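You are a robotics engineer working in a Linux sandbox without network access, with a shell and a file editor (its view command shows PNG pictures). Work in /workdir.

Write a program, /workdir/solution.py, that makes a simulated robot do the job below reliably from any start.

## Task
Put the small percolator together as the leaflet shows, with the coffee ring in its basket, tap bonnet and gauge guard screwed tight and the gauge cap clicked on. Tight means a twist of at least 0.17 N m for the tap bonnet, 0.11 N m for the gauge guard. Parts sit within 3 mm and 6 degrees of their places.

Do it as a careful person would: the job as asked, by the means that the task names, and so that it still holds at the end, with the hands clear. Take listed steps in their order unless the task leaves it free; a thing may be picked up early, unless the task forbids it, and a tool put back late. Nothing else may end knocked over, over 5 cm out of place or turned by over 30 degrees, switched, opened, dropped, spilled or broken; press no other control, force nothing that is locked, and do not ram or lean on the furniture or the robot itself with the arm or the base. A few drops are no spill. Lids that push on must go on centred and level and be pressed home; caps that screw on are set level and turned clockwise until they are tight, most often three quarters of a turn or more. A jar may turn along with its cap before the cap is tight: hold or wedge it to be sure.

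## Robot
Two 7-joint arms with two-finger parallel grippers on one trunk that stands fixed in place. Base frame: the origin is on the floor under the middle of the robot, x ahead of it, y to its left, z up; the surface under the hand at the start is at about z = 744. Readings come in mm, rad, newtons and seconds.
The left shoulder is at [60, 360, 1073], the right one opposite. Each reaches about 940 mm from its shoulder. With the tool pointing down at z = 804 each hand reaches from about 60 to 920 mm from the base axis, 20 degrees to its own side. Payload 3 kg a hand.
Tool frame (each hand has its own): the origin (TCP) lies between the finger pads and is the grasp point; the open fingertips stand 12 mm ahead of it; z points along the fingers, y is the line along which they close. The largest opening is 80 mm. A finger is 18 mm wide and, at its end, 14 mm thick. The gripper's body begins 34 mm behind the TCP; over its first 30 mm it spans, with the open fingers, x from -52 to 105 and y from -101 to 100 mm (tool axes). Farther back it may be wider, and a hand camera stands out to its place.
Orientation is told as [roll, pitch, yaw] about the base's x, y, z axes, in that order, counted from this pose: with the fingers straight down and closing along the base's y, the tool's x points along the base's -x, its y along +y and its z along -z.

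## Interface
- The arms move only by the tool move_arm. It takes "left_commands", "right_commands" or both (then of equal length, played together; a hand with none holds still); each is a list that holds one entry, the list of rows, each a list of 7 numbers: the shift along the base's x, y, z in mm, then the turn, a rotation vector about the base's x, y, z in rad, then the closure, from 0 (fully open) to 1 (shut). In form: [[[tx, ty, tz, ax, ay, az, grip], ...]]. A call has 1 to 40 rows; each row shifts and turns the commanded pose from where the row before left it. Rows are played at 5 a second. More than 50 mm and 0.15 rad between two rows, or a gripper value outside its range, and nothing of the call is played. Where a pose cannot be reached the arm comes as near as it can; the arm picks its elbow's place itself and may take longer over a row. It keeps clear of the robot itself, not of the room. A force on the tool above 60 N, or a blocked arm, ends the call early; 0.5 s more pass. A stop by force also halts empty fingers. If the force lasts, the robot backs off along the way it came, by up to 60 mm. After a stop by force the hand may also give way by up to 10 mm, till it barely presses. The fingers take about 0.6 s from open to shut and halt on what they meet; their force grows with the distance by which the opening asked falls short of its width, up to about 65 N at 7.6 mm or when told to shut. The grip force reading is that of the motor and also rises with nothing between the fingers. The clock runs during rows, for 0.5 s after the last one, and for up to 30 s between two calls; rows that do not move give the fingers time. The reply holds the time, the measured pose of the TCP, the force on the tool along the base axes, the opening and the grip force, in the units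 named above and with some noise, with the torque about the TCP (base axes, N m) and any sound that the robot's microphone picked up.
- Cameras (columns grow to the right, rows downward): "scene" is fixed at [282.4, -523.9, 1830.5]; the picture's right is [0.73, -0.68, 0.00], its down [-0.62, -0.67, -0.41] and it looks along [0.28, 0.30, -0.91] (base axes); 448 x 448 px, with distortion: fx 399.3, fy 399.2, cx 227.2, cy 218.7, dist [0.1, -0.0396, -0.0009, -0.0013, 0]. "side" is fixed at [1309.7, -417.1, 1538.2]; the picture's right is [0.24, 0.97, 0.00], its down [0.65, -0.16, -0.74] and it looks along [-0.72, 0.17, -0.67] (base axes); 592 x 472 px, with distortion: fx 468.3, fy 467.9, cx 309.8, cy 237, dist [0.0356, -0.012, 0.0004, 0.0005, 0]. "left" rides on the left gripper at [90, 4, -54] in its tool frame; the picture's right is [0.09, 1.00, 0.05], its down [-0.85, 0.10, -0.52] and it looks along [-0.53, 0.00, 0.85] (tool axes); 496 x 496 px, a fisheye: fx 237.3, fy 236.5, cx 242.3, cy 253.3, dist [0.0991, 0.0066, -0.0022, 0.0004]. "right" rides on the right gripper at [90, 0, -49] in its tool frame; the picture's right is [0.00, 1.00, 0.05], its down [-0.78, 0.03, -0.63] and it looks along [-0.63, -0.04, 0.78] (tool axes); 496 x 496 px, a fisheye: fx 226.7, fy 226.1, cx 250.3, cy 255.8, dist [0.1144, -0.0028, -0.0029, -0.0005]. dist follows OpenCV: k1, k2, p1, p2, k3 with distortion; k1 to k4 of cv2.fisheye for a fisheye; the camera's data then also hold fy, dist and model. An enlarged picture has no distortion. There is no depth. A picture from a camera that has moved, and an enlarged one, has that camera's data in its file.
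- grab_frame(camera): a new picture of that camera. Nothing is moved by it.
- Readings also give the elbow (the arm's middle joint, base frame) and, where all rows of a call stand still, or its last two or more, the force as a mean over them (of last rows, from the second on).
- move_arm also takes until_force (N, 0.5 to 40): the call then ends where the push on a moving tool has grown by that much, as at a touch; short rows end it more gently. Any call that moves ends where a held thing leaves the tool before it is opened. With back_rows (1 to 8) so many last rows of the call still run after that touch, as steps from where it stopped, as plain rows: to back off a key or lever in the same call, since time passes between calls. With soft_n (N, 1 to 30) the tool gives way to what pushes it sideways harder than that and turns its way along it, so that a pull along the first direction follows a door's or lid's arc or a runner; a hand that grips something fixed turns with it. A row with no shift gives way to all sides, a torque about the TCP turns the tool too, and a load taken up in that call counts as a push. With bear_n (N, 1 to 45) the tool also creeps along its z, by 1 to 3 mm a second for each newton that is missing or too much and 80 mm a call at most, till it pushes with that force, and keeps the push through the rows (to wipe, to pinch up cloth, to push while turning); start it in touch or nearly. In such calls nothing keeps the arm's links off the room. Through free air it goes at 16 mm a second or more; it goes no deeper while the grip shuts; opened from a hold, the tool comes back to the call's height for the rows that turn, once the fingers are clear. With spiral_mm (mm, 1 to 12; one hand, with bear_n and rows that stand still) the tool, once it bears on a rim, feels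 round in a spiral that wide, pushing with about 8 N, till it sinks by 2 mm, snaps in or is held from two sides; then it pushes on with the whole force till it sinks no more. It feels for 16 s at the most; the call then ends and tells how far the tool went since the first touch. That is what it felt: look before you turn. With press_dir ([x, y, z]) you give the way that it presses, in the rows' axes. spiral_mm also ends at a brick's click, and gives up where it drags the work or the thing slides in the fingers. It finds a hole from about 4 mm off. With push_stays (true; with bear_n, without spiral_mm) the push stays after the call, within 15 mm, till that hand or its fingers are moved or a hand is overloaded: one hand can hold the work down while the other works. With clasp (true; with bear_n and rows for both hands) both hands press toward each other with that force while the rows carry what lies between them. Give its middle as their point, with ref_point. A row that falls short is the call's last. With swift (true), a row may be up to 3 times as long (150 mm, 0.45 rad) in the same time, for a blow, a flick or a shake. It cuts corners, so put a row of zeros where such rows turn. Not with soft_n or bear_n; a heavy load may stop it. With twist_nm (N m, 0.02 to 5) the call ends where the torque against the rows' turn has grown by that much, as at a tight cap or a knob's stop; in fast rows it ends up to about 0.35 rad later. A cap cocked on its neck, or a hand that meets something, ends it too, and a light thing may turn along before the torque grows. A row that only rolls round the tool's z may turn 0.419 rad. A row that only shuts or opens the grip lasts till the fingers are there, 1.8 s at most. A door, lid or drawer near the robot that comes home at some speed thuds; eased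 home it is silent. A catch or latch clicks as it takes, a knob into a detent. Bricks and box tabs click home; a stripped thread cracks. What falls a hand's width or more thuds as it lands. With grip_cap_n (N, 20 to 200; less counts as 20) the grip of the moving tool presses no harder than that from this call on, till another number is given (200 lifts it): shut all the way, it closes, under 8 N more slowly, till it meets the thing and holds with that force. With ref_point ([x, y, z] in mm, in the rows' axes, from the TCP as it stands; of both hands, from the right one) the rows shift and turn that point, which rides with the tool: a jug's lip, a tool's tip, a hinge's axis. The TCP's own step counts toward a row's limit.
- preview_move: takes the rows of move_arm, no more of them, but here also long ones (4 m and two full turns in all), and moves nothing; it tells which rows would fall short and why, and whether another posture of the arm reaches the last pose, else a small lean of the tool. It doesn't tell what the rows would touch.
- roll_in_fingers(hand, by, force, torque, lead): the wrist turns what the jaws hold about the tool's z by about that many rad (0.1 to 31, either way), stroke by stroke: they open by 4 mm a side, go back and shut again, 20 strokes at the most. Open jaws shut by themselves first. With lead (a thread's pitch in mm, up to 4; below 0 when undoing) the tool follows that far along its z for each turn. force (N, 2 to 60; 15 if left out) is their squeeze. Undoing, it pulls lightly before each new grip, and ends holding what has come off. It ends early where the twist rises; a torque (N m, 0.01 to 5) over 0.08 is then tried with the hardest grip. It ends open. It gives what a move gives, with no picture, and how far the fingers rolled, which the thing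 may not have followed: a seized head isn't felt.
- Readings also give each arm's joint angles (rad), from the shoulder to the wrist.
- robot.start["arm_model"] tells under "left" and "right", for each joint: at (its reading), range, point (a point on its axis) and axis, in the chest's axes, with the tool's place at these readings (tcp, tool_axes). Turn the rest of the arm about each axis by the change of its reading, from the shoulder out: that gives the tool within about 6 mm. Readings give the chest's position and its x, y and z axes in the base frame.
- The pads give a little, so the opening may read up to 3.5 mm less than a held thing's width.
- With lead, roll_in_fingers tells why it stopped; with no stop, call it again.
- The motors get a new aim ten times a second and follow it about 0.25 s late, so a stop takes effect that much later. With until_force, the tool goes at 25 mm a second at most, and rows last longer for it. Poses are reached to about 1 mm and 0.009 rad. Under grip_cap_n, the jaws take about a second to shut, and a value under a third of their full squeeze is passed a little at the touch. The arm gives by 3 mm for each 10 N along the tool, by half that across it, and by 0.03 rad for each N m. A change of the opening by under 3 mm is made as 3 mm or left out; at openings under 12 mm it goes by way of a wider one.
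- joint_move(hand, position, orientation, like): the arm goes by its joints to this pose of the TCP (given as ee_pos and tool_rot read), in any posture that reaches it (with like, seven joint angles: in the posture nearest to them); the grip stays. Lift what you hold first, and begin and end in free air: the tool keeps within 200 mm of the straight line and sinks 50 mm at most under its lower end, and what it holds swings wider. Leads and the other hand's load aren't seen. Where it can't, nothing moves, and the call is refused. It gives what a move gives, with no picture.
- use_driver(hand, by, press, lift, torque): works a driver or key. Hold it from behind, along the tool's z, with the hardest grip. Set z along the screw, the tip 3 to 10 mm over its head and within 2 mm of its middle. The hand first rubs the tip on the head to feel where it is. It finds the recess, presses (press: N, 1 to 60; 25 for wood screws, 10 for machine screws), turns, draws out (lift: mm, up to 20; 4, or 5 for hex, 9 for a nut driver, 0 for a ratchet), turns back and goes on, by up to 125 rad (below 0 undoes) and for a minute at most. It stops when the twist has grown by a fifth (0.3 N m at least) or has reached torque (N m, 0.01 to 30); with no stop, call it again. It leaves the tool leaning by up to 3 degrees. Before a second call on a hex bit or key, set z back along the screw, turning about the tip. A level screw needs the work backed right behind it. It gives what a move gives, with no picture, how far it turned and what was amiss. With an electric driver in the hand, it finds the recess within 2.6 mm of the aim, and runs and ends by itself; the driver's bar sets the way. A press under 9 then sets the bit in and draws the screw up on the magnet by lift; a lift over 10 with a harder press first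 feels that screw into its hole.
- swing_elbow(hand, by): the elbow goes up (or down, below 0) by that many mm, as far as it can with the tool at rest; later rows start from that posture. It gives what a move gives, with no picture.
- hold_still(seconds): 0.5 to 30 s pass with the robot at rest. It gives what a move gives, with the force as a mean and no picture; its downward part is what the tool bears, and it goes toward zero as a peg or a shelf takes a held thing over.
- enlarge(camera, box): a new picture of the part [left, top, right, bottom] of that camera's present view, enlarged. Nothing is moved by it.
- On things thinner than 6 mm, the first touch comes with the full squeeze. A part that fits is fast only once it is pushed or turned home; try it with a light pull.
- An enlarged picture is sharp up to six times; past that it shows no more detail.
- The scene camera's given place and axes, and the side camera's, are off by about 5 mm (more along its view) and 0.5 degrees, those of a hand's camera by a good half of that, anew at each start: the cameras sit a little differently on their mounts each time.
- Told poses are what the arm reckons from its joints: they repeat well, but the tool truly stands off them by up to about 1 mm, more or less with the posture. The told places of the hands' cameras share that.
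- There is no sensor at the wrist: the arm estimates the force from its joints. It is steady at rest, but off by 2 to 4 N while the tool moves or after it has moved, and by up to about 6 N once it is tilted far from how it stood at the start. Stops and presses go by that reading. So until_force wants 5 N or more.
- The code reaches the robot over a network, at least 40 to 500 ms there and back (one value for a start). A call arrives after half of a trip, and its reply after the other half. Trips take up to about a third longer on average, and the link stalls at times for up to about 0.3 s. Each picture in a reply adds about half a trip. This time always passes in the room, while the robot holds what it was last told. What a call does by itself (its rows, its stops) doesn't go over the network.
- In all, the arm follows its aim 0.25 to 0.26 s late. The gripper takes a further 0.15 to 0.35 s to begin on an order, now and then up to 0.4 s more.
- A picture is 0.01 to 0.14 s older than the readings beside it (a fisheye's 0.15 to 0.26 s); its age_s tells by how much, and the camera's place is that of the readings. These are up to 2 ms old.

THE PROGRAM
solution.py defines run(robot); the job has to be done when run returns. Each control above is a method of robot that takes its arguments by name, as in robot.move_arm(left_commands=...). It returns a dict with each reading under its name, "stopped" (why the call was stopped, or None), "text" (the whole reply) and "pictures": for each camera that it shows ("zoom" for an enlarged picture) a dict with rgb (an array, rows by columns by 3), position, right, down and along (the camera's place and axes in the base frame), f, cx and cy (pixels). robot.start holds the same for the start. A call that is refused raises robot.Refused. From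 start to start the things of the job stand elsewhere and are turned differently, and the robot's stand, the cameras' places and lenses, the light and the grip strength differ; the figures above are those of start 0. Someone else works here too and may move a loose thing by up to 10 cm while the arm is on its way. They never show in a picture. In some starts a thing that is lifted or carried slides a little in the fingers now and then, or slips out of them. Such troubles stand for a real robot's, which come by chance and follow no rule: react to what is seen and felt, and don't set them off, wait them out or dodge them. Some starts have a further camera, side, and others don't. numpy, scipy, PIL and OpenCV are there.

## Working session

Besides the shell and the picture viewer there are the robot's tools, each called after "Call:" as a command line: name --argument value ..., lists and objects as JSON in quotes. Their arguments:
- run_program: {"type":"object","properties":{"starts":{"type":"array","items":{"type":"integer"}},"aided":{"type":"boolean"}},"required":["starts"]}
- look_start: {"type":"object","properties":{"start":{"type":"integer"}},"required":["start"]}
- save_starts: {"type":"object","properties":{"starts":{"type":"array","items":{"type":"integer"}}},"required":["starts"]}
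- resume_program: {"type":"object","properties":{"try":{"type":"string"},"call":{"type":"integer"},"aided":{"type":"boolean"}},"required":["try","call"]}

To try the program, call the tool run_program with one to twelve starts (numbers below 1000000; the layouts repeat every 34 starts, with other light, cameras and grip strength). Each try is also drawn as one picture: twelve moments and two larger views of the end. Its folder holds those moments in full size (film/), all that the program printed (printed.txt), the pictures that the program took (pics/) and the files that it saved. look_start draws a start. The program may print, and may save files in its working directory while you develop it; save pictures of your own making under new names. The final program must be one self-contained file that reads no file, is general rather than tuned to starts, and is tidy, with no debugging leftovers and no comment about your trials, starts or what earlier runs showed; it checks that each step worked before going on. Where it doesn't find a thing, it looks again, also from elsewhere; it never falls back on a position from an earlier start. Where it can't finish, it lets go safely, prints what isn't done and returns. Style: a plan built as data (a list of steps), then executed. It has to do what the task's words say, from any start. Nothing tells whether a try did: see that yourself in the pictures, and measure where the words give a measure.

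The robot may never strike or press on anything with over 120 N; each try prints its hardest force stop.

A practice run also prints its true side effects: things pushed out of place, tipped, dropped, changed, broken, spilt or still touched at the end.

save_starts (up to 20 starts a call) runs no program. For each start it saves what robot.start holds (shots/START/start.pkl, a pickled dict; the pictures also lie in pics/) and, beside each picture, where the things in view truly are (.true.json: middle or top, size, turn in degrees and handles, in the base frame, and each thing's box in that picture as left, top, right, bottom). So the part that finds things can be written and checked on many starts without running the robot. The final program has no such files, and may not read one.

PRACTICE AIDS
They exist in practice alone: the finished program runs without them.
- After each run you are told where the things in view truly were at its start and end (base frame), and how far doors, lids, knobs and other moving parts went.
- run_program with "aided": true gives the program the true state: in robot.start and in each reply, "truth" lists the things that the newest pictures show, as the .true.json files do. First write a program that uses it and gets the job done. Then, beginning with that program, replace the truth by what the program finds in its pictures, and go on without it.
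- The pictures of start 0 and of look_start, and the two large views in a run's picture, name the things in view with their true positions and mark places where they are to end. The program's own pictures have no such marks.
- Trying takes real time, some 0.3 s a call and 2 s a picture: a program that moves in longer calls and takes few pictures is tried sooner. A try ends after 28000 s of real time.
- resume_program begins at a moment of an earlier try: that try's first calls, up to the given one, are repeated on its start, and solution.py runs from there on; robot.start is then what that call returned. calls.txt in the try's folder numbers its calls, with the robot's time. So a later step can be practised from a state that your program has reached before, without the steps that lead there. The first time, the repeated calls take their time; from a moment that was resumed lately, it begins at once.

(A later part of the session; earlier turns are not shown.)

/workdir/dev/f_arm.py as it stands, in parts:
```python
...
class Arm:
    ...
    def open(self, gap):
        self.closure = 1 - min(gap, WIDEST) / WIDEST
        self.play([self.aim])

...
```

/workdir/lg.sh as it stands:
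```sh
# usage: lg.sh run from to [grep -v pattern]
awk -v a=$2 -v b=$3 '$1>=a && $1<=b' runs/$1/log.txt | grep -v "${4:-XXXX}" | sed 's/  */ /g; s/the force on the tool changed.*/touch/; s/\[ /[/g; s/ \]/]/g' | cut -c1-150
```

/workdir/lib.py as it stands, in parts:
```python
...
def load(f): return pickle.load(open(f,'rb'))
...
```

```bash
cd /workdir && python3 -c "
import pickle
v,f=pickle.load(open('runs/042_start75/debug.pkl','rb'))
for k in sorted(v):
    if 108<k<140: print(k, v[k][2], v[k][3][0].round(1), v[k][5], [ (t['centre'],t['tilt']) for t in (v[k][4] or []) if 'basket' in t['name']])
"; ls runs/042_start75/pics | grep "^12\|^13" | tr '\n' ' '; cat dbg.py | head -40
```

```text
109 34 [ 7.643e+02 -6.000e-01  8.310e+02] 75 [([764.0, -1.0, 772.0], 0), ([683.0, -40.0, 750.0], 0)]
111 34 [764.6  -1.5 797.1] 76 [([764.0, -1.0, 772.0], 0), ([683.0, -40.0, 750.0], 0)]
113 16 [763.6  -1.8 797.5] 77 [([763.0, -2.0, 773.0], 0), ([683.0, -40.0, 750.0], 0)]
116 16 [ 817.1 -324.9 1054.1] 78 [([817.0, -326.0, 1030.0], 0), ([683.0, -40.0, 750.0], 0)]
117 16 [ 817.1 -325.  1054. ] 79 [([817.0, -326.0, 1029.0], 0), ([683.0, -40.0, 750.0], 0)]
118 16 [ 817.1 -325.  1054. ] 80 [([817.0, -326.0, 1029.0], 0), ([683.0, -40.0, 750.0], 0)]
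120 16 [ 745.4 -344.  1010.5] 81 [([745.0, -344.0, 986.0], 0), ([683.0, -40.0, 750.0], 0)]
122 16 [ 745.6 -345.1  942. ] 82 [([745.0, -345.0, 917.0], 0), ([683.0, -40.0, 750.0], 0)]
125 26 [ 744.9 -344.8  973.2] 83 [([745.0, -349.0, 949.0], 3), ([683.0, -40.0, 750.0], 0)]
126 26 [ 744.9 -344.8  973.2] 84 [([745.0, -349.0, 949.0], 3), ([683.0, -40.0, 750.0], 0)]
128 26 [ 744.8 -344.8 1018.4] 85 [([745.0, -349.0, 994.0], 3), ([683.0, -40.0, 750.0], 0)]
129 26 [ 744.8 -344.8 1018.4] 86 [([745.0, -349.0, 994.0], 3), ([683.0, -40.0, 750.0], 0)]
131 26 [ 754.2 -336.6  979.6] 87 [([746.0, -367.0, 868.0], 45), ([683.0, -40.0, 750.0], 0)]
133 26 [ 719.  -230.7 1079.9] 88 [([746.0, -367.0, 868.0], 45), ([683.0, -40.0, 750.0], 0)]
134 26 [ 719.  -230.7 1079.8] 89 [([746.0, -367.0, 868.0], 45), ([683.0, -40.0, 750.0], 0)]
135 26 [ 719.  -230.7 1079.8] 90 [([746.0, -367.0, 868.0], 45), ([683.0, -40.0, 750.0], 0)]
136 26 [ 719.  -230.7 1079.8] 91 [([746.0, -367.0, 868.0], 45), ([683.0, -40.0, 750.0], 0)]
137 26 [ 719.  -230.7 1079.8] 92 [([746.0, -367.0, 868.0], 45), ([683.0, -40.0, 750.0], 0)]
138 26 [ 719.  -230.7 1079.8] 93 [([746.0, -367.0, 868.0], 45), ([683.0, -40.0, 750.0], 0)]
139 26 [ 719.  -230.7 1079.8] 94 [([746.0, -367.0, 868.0], 45), ([683.0, -40.0, 750.0], 0)]
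120_zoom.json 120_zoom.png 121_right.json 121_right.png 125_right.json 125_right.png 127_right.json 127_right.png 128_zoom.json 128_zoom.png 131_zoom.json 131_zoom.png 133_zoom.json 133_zoom.png 136_zoom.json 136_zoom.png 137_right.json 137_right.png 138_zoom.json 138_zoom.png from lib import *
def P(f): return None if f is None else Pose(*f)
class Run:
    def __init__(s,d):
        s.d=d if d.startswith('runs') else glob.glob(f'runs/{d}')[0]
        s.views,s.fits=load(s.d+'/debug.pkl')
        num=lambda g:int(os.path.basename(g).split('_')[0])
        s.files=sorted([g for g in glob.glob(s.d+'/pics/*.png') if num(g)],key=num)
    def view(s,i,extra=()):
        meta,mount,gap,tool,tr,n=s.views[i]
        f=s.files[n-1]
        v=View({**meta,'rgb':cv2.imread(f)[:,:,::-1].copy()},P(mount),[(hand_shape(gap),P(tool))]+[(SHAPES[a],P(b)) for a,b in extra])
        v.tool,v.gap,v.truth=P(tool),gap,world_of(tr) if tr else {}
        return v
    def fitting(s,k):
        tag,name,(guess,vs,doubt,things,about,reach),pose,match=s.fits[k]
        return Fitting(SHAPES[name],P(guess),[s.view(i,e) for i,e in vs],doubt,[(SHAPES[a],P(b)) for a,b in things],P(about)),reach,P(pose)
    def pic(s,k,crop=25,pose=None,which=-1,bare=False):
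        F,reach,p=s.fitting(k); v=F.views[which]
        im=draw(v,[] if bare else [(F.shape,pose or p)],1,F.things,crop).copy()
        cv2.putText(im,f'#{k} {s.fits[k][0]} {s.fits[k][4]:.2f}',(3,14),0,.5,(0,255,255),1); return im
if __name__=='__main__':
    ims=[]; crop=int(os.environ.get('CROP',40)); size=int(os.environ.get('SIZE',330))
    for a in sys.argv[1:]:
        d,ks=a.split(':'); r=Run(d)
        ims+=[r.pic(int(k.rstrip('b')),crop,bare=k.endswith('b')) for k in ks.split(',')]
    mont(ims,'v/dbg.png',min(len(ims),int(os.environ.get('COLS',4))),(size,size))
```

```bash
cd /workdir && for f in runs/03[3-9]*/log.txt runs/04*/log.txt; do awk '/STEP fit lid/{p=1} /STEP fit seat cup/{p=0} p' $f | grep "pressed\|lowered\|TRUE\|limit\|shut gap" | awk -v f=$f 'BEGIN{split(f,a,"/"); printf "%s ", a[2]} /shut/{printf "g%s ",$5} /lowered/{printf "L%s ",$5} /pressed/{printf "p%s:%s(%s) ",$4,$6,$NF} /limit/{printf "LIMIT "} /TRUE/{match($0,/[0-9.]+ *\] tilt [0-9]+/); printf "T%s ", substr($0,RSTART,RLENGTH)} END{print ""}' | sed 's/ *\] tilt /\//g'; done | grep " L"
```

```text
035_start10 g32.6 L216.66 T217.5/0 p18:-1.34(32.5) p28:-3.44(32.1) p36:-3.94(32.2) T217.5/0 
035_start11 g32.9 L218.94 T220.5/2 L218.64 T217.5/0 p18:1.06(32.9) p28:0.97(32.9) p36:0.97(32.9) T217.5/0 
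035_start15 g32.9 L216.69 T217.5/0 p18:-0.88(32.9) p28:-0.97(32.9) p36:-0.96(32.9) T217.5/0 
035_start17 g32.6 L217.52 T216.5/0 p18:-0.03(32.5) p28:-0.42(32.3) p36:-3.92(32.3) p44:-4.02(32.3) T216.5/0 
035_start25 g32.7 L219.31 T219.5/1 p18:-2.13(32.7) p28:-4.13(32.4) p36:-4.13(32.4) T217.5/0 
035_start39 g32.8 L218.84 T217.5/0 p18:1.07(32.8) p28:-0.93(32.2) p36:-2.12(32.5) p44:-2.12(32.5) T217.5/0 
035_start43 g32.8 L218.3 T216.5/0 p18:0.92(32.5) p28:0.93(32.3) p36:0.84(32.3) T216.5/0 
035_start93 g32.7 L218.07 T217.5/0 p18:0.56(32.7) p28:0.46(32.4) p36:0.46(32.4) T217.5/0 
040_start18 g32.9 L219.31 T217.5/0 p18:1.74(32.9) p28:0.04(32.8) p36:-1.76(32.2) p44:-1.75(32.2) T217.5/0 
040_start19 g33.2 L218.66 T216.5/0 p18:1.04(33.2) p28:1.04(32.9) p36:1.04(32.9) T216.5/0 
040_start22 g32.4 L216.22 T217.5/0 p18:-1.52(32.4) p28:-1.72(32.2) p36:-6.71(32.0) p44:-6.7(32.0) T217.5/0 
040_start23 g33.2 L218.65 T217.5/0 p18:1.07(33.2) p28:1.07(33.0) p36:0.97(33.0) T217.5/0 
040_start24 g32.8 L217.45 T216.5/0 p18:-0.07(32.4) p28:-0.07(32.0) p36:-0.17(32.0) T216.5/0 
040_start26 g32.6 L218.68 T216.5/0 p18:-1.95(32.6) p28:-2.65(32.6) p36:-2.74(32.6) T216.5/0 
040_start30 g33.2 L217.06 T217.5/0 p18:-0.93(32.8) p28:-2.43(32.8) p36:-3.43(32.8) p44:-3.43(32.8) T217.5/0 
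040_start32 g32.2 L217.59 T217.5/0 p18:0.04(32.2) p28:0.04(32.2) p36:-0.16(31.9) T217.5/0 
040_start33 g32.6 L216.93 T217.5/0 p18:-0.47(32.6) p28:-0.56(32.6) p36:-0.75(32.3) T217.5/0 
040_start61 g32.5 L217.15 T217.5/0 p18:-4.07(32.5) p28:-4.06(32.5) p36:-4.06(32.2) T217.5/0 
040_start62 g33.0 L218.99 T217.5/0 p18:1.39(33.0) p28:1.3(32.6) p36:-2.1(32.5) p44:-2.69(32.6) T217.5/0 
042_start35 g33.2 L217.56 T217.5/0 p18:-5.92(33.2) p28:-6.22(33.2) p36:-6.32(33.2) T217.5/0 
042_start40 g32.6 L218.47 T217.5/0 p18:0.93(32.6) p28:-0.97(32.3) p36:-1.37(32.3) T217.5/0 
042_start48 g32.6 L215.99 T217.5/0 p18:-2.04(32.4) p28:-2.34(32.2) p36:-6.43(32.0) p44:-6.43(32.0) T217.5/0 
042_start50 g33.0 g32.8 LIMIT L217.66 T218.5/1 p18:-0.04(32.3) p28:-0.04(32.1) p36:-0.04(32.1) T217.5/0 
042_start52 g32.7 L217.09 T217.5/0 p18:-0.42(32.7) p28:-0.52(32.4) p36:-0.51(32.2) T217.5/0 
042_start53 g33.4 L218.27 T216.5/0 p18:0.42(33.3) p28:-1.77(32.9) p36:-4.16(33.0) p44:-4.16(33.0) T216.5/0 
042_start55 g33.0 L217.61 T216.5/0 p18:0.14(33.0) p28:0.14(33.0) p36:0.14(32.7) T217.5/0 
042_start65 g33.3 L218.54 T217.5/0 p18:0.81(33.3) p28:0.81(33.0) p36:0.82(33.0) T217.5/0 
042_start66 g33.2 L218.48 T219.5/2 p18:0.78(33.2) LIMIT p28:-1.22(33.9) p36:-1.81(33.9) T217.5/0 
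042_start97 g32.4 L218.21 T216.5/0 p18:0.65(32.4) p28:0.55(32.4) p36:0.35(32.4) T216.5/0 
```

```bash
cd /workdir && sh lg.sh 042_start97 235 300 "refine\|suspect\|examine\|tray\|travel\| pot perc\|inspect\| at " | cut -c1-130; grep -h "twisted" runs/03[3-9]*/log.txt runs/040*/log.txt | sed 's/  */ /g' | cut -d']' -f2- | tr '\n' ';'; sed -n 1,45p dev/c_things.py
```

```text
 235 410 off [-0.17 -0.51 0.75] 0.33
 235 410 TRUE [1.94 -0.56 216.5] tilt 0 yaw 119.0 pot [663.61 -366.21 744.] -111.0
 235 410 STEP fit seat cup
 235 410 plan right direct [30. 0. 22.] [-15. 0. 22.] 8.66
 242 420 plan right direct [30. 0. 22.] [-15. 0. 22.] 5.27
 245 428 shut gap 3.6 miss [-0. -0.34 0.]
 246 428 held seat cup m 0.63 s 0.79 d [0.1 -0.1 0.1] lean 0.2 err [-0.9 0.1 -0.7] #149
 249 434 held seat cup m 0.65 s 1.00 d [-0.3 0.1 0.1] lean 0.4 err [-0.9 -0.1 -0.6] #150
 253 438 held seat cup m 0.60 s 1.00 d [-0.2 -0. -0.] lean 0.2 err [-0.7 0.2 -0.6] #152
 254 442 > move_arm stopped in row 12 (right hand): touch
 254 442 lowered to 92.79 floor 71.5 off [0.6 0.74] F [0.6 1.7 0.9]
 255 442 held seat cup m 0.63 s 0.93 d [-0.2 0. 0.1] lean 0.3 err [-1.8 0.4 -0.1] #154
 255 442 TRUE [-0.25 -0.5 93.] tilt 0 yaw 176.0 pot [663.61 -366.21 744.] -111.0
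 258 459 > move_arm stopped in row 21 (right hand): touch
 258 459 twisted [541.65 -318.35 861.22] to 85.08 F [0.4 0.6 4.6] gap 3.6
 259 459 TRUE [-0.61 0.44 86.] tilt 3 yaw 167.0 pot [663.61 -365.21 744.] -111.0
 262 463 off [-0.28 -0.47 11.86] 1.08
 262 463 TRUE [-0.61 0.44 86.] tilt 2 yaw 167.0 pot [663.61 -365.21 744.] -111.0
 264 465 off [-0.99 -0.53 11.41] 2.55
 264 465 TRUE [-0.61 0.44 86.] tilt 2 yaw 167.0 pot [663.61 -365.21 744.] -111.0
 264 465 NOT SEATED
 264 465 plan right direct [-15. 0. 22.] [-0. -1. 24.] 8.19
 268 469 plan right direct [-15. 0. 22.] [-0. -1. 24.] 7.02
 271 476 shut gap 3.6 miss [0.59 -0.21 -0.]
 273 484 > move_arm stopped in row 26 (right hand): touch
 273 484 twisted [542.14 -318.3 860.81] to 84.68 F [-1.3 3.6 -0.2] gap 3.6
 274 484 TRUE [-1.54 0.08 84.] tilt 8 yaw 170.0 pot [663.61 -365.21 744.] -111.0
 277 487 off [-0.32 -0.48 11.25] 2.46
 277 487 TRUE [-0.61 0.44 85.] tilt 6 yaw 170.0 pot [663.61 -365.21 744.] -111.0
 279 489 off [-1.05 -0.69 10.58] 5.83
 279 489 TRUE [-0.61 0.44 85.] tilt 6 yaw 170.0 pot [663.61 -365.21 744.] -111.0
 279 489 NOT SEATED
 279 489 plan right direct [-15. 0. 22.] [-15. 1. 28.] 9.9
 284 496 plan right direct [-15. 0. 22.] [-15. 1. 28.] 7.02
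 287 504 shut gap 4.0 miss [0.21 -0.81 0.]
 289 512 > move_arm stopped in row 32 (right hand): touch
 289 512 twisted [541.78 -318.61 859.65] to 83.29 F [-1.2 0.3 0.9] gap 3.6
 290 512 TRUE [-1.54 0.08 83.] tilt 10 yaw 168.0 pot [663.61 -365.21 744.] -111.0
 293 516 off [-0.24 0.12 11.15] 0.85
 293 516 TRUE [-1.54 0.08 84.] tilt 8 yaw 168.0 pot [663.61 -365.21 744.] -111.0
 295 518 off [-1.37 -0.1 10.03] 5.22
 295 518 TRUE [-1.54 0.08 84.] tilt 8 yaw 168.0 pot [663.61 -365.21 744.] -111.0
 295 518 NOT SEATED
 295 518 plan right direct [-15. 0. 22.] [-15. 1. 27.] 7.29
 299 522 plan right direct [-15. 0. 22.] [-15. 1. 27.] 7.07
 to 73.49 F [-0.9 2.6 6.9] gap 3.2; to 72.57 F [ 0.3 -1.2 4.2] gap 4.0; to 73.84 F [-3.4 1.8 7.3] gap 3.9; to 72.79 F [-1.5 0.4 8.5] gap 4.5; to 70.44 F [ 1.4 -0.5 2.6] gap 4.8; to 74.05 F [-1.5 1.5 5.9] gap 4.6; to 74.87 F [-0.1 -2.7 7.4] gap 3.5; to 73.72 F [0.2 0.2 5.1] gap 4.0; to 73.41 F [-0.7 1.1 3. ] gap 4.2; to 73.32 F [-1.1 2.3 3.3] gap 3.2; to 72.86 F [-1.5 1. 3.7] gap 3.2; to 73.5 F [-1.6 -2.6 4.7] gap 3.1; to 72.66 F [-0.1 1.7 3.2] gap 3.1; to 73.28 F [-0.6 -1.3 8. ] gap 4.1; to 75.87 F [ 0.8 -2.9 7.6] gap 3.4; to 73.45 F [-1.4 0.7 5. ] gap 4.0; to 73.18 F [0.6 1.2 7.1] gap 4.2; to 72.46 F [-0.1 -1.3 3.1] gap 3.9; to 72.47 F [-1.8 -1.5 7.7] gap 4.3; to 76.78 F [-0.5 0.2 12.6] gap 4.1; to 76.1 F [ 0.8 -0.5 9.6] gap 3.4; to 106.3 F [-1.6 0.4 1.4] gap 3.4; to 74.91 F [-0.4 1. 9.9] gap 3.7; to 72.9 F [-1.8 1.1 2.9] gap 3.7; to 73.09 F [-3.9 -0.8 5.6] gap 3.4; to 70.46 F [0.2 1.7 4.1] gap 5.6; to 73.08 F [-1.3 0.5 6.5] gap 5.6; to 72.67 F [0.6 1.6 7.3] gap 3.9; to 72.32 F [-0.5 0.3 2.2] gap 4.1; to 72.63 F [1.7 0.6 3.6] gap 4.5; to 74.09 F [0.6 1.3 9. ] gap 3.9;def pipe(toward, height, radius, length):
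    """A pipe that leaves the pot's wall."""
    axes = turn(heading(toward) * UP) @ turn(vec(0, pi / 2, 0))
    return Lathe([(0, 0), (radius, 0), (radius, length), (0, length)], Pose(84 * unit(toward) + height * UP, axes))


def circle(radius, height):
    return spun(vec(radius, height), np.arange(8) * pi / 4)


def spring(radius, height, wire, colour):
    coil = Coil(radius, height, wire)
    return Shape(coil, spots=[(colour, coil.core[48::3])], lying=FLAT, spins=6)


def holder(x, y, inner, top):
    return Blank([(inner, TRAY_FLOOR), (inner + 3.2, TRAY_FLOOR), (inner + 3.2, top), (inner, top)], Pose(vec(x, y, 0)))


def tray(*holders):
    pieces = [Block((-135, -135, 0), (135, 135, TRAY_FLOOR - 0.1))]
    for side in np.arange(4) * pi / 2:
        pieces += [Rim([((139, -122, 9.3), (139, 122, 9.3))], 5, upright(AXIS, side)),
                   Fence([((x, -140, 12), (x, 140, 12)) for x in (136.5, 138, 139.5)], 2, upright(AXIS, side)),
                   Block((135.5, -127, 0), (137.9, 127, 9.2), upright(AXIS, side)),
                   Block((184, -12, 0), (190, 12, 9.2), upright(AXIS, side + pi / 4))]
    square = circle(1, 0) @ turn(pi / 8 * UP) / cos(pi / 8)
    return Shape(*pieces, *holders, spots=[("blue", 126 * square + TRAY_FLOOR * UP), ("warm", 156 * square)],
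                 yaws=span(-0.78, 0.78, 0.07), rough=0.6)


def leaflet():
    sheet = Pose(vec(0, 0, 1.5), turn(vec(0, rad(29), 0)))
    margins = [("grey", sheet.out(lattice([-1], [y], span(20, 280, 40)))) for y in (-190, 190)]
    return Shape(Block((-1, -210, 0), (1, 210, 297), sheet, "yz"), Block((4, -205, 10), (12, 205, 303), sheet),
                 spots=margins + [("warm", lattice([-25], span(-190, 190, 50), [0]))],
                 yaws=span(-0.8, 0.8, 0.06), rough=1.5)


TRAY_FLOOR, RIM = 4.0, 225.0
AXIS, TAP, GAUGE = vec(0, 0, 0), vec(130.7, 0, 0), 119 * level(rad(50))
STANDING, FLAT = [(0, 0)], [(90, 0)]
POT, TRAYS = "percolator", ("basket tray", "lid tray")
BODY = [(0, 5), (86.2, 5), (86.2, 55.6), (85.2, 55.7), (85.2, 223), (83, 223.2), (83, 58), (26, 58), (26, 72),
        (22.7, 72), (19.7, 65.5), (19.7, 61), (0, 61)]
```

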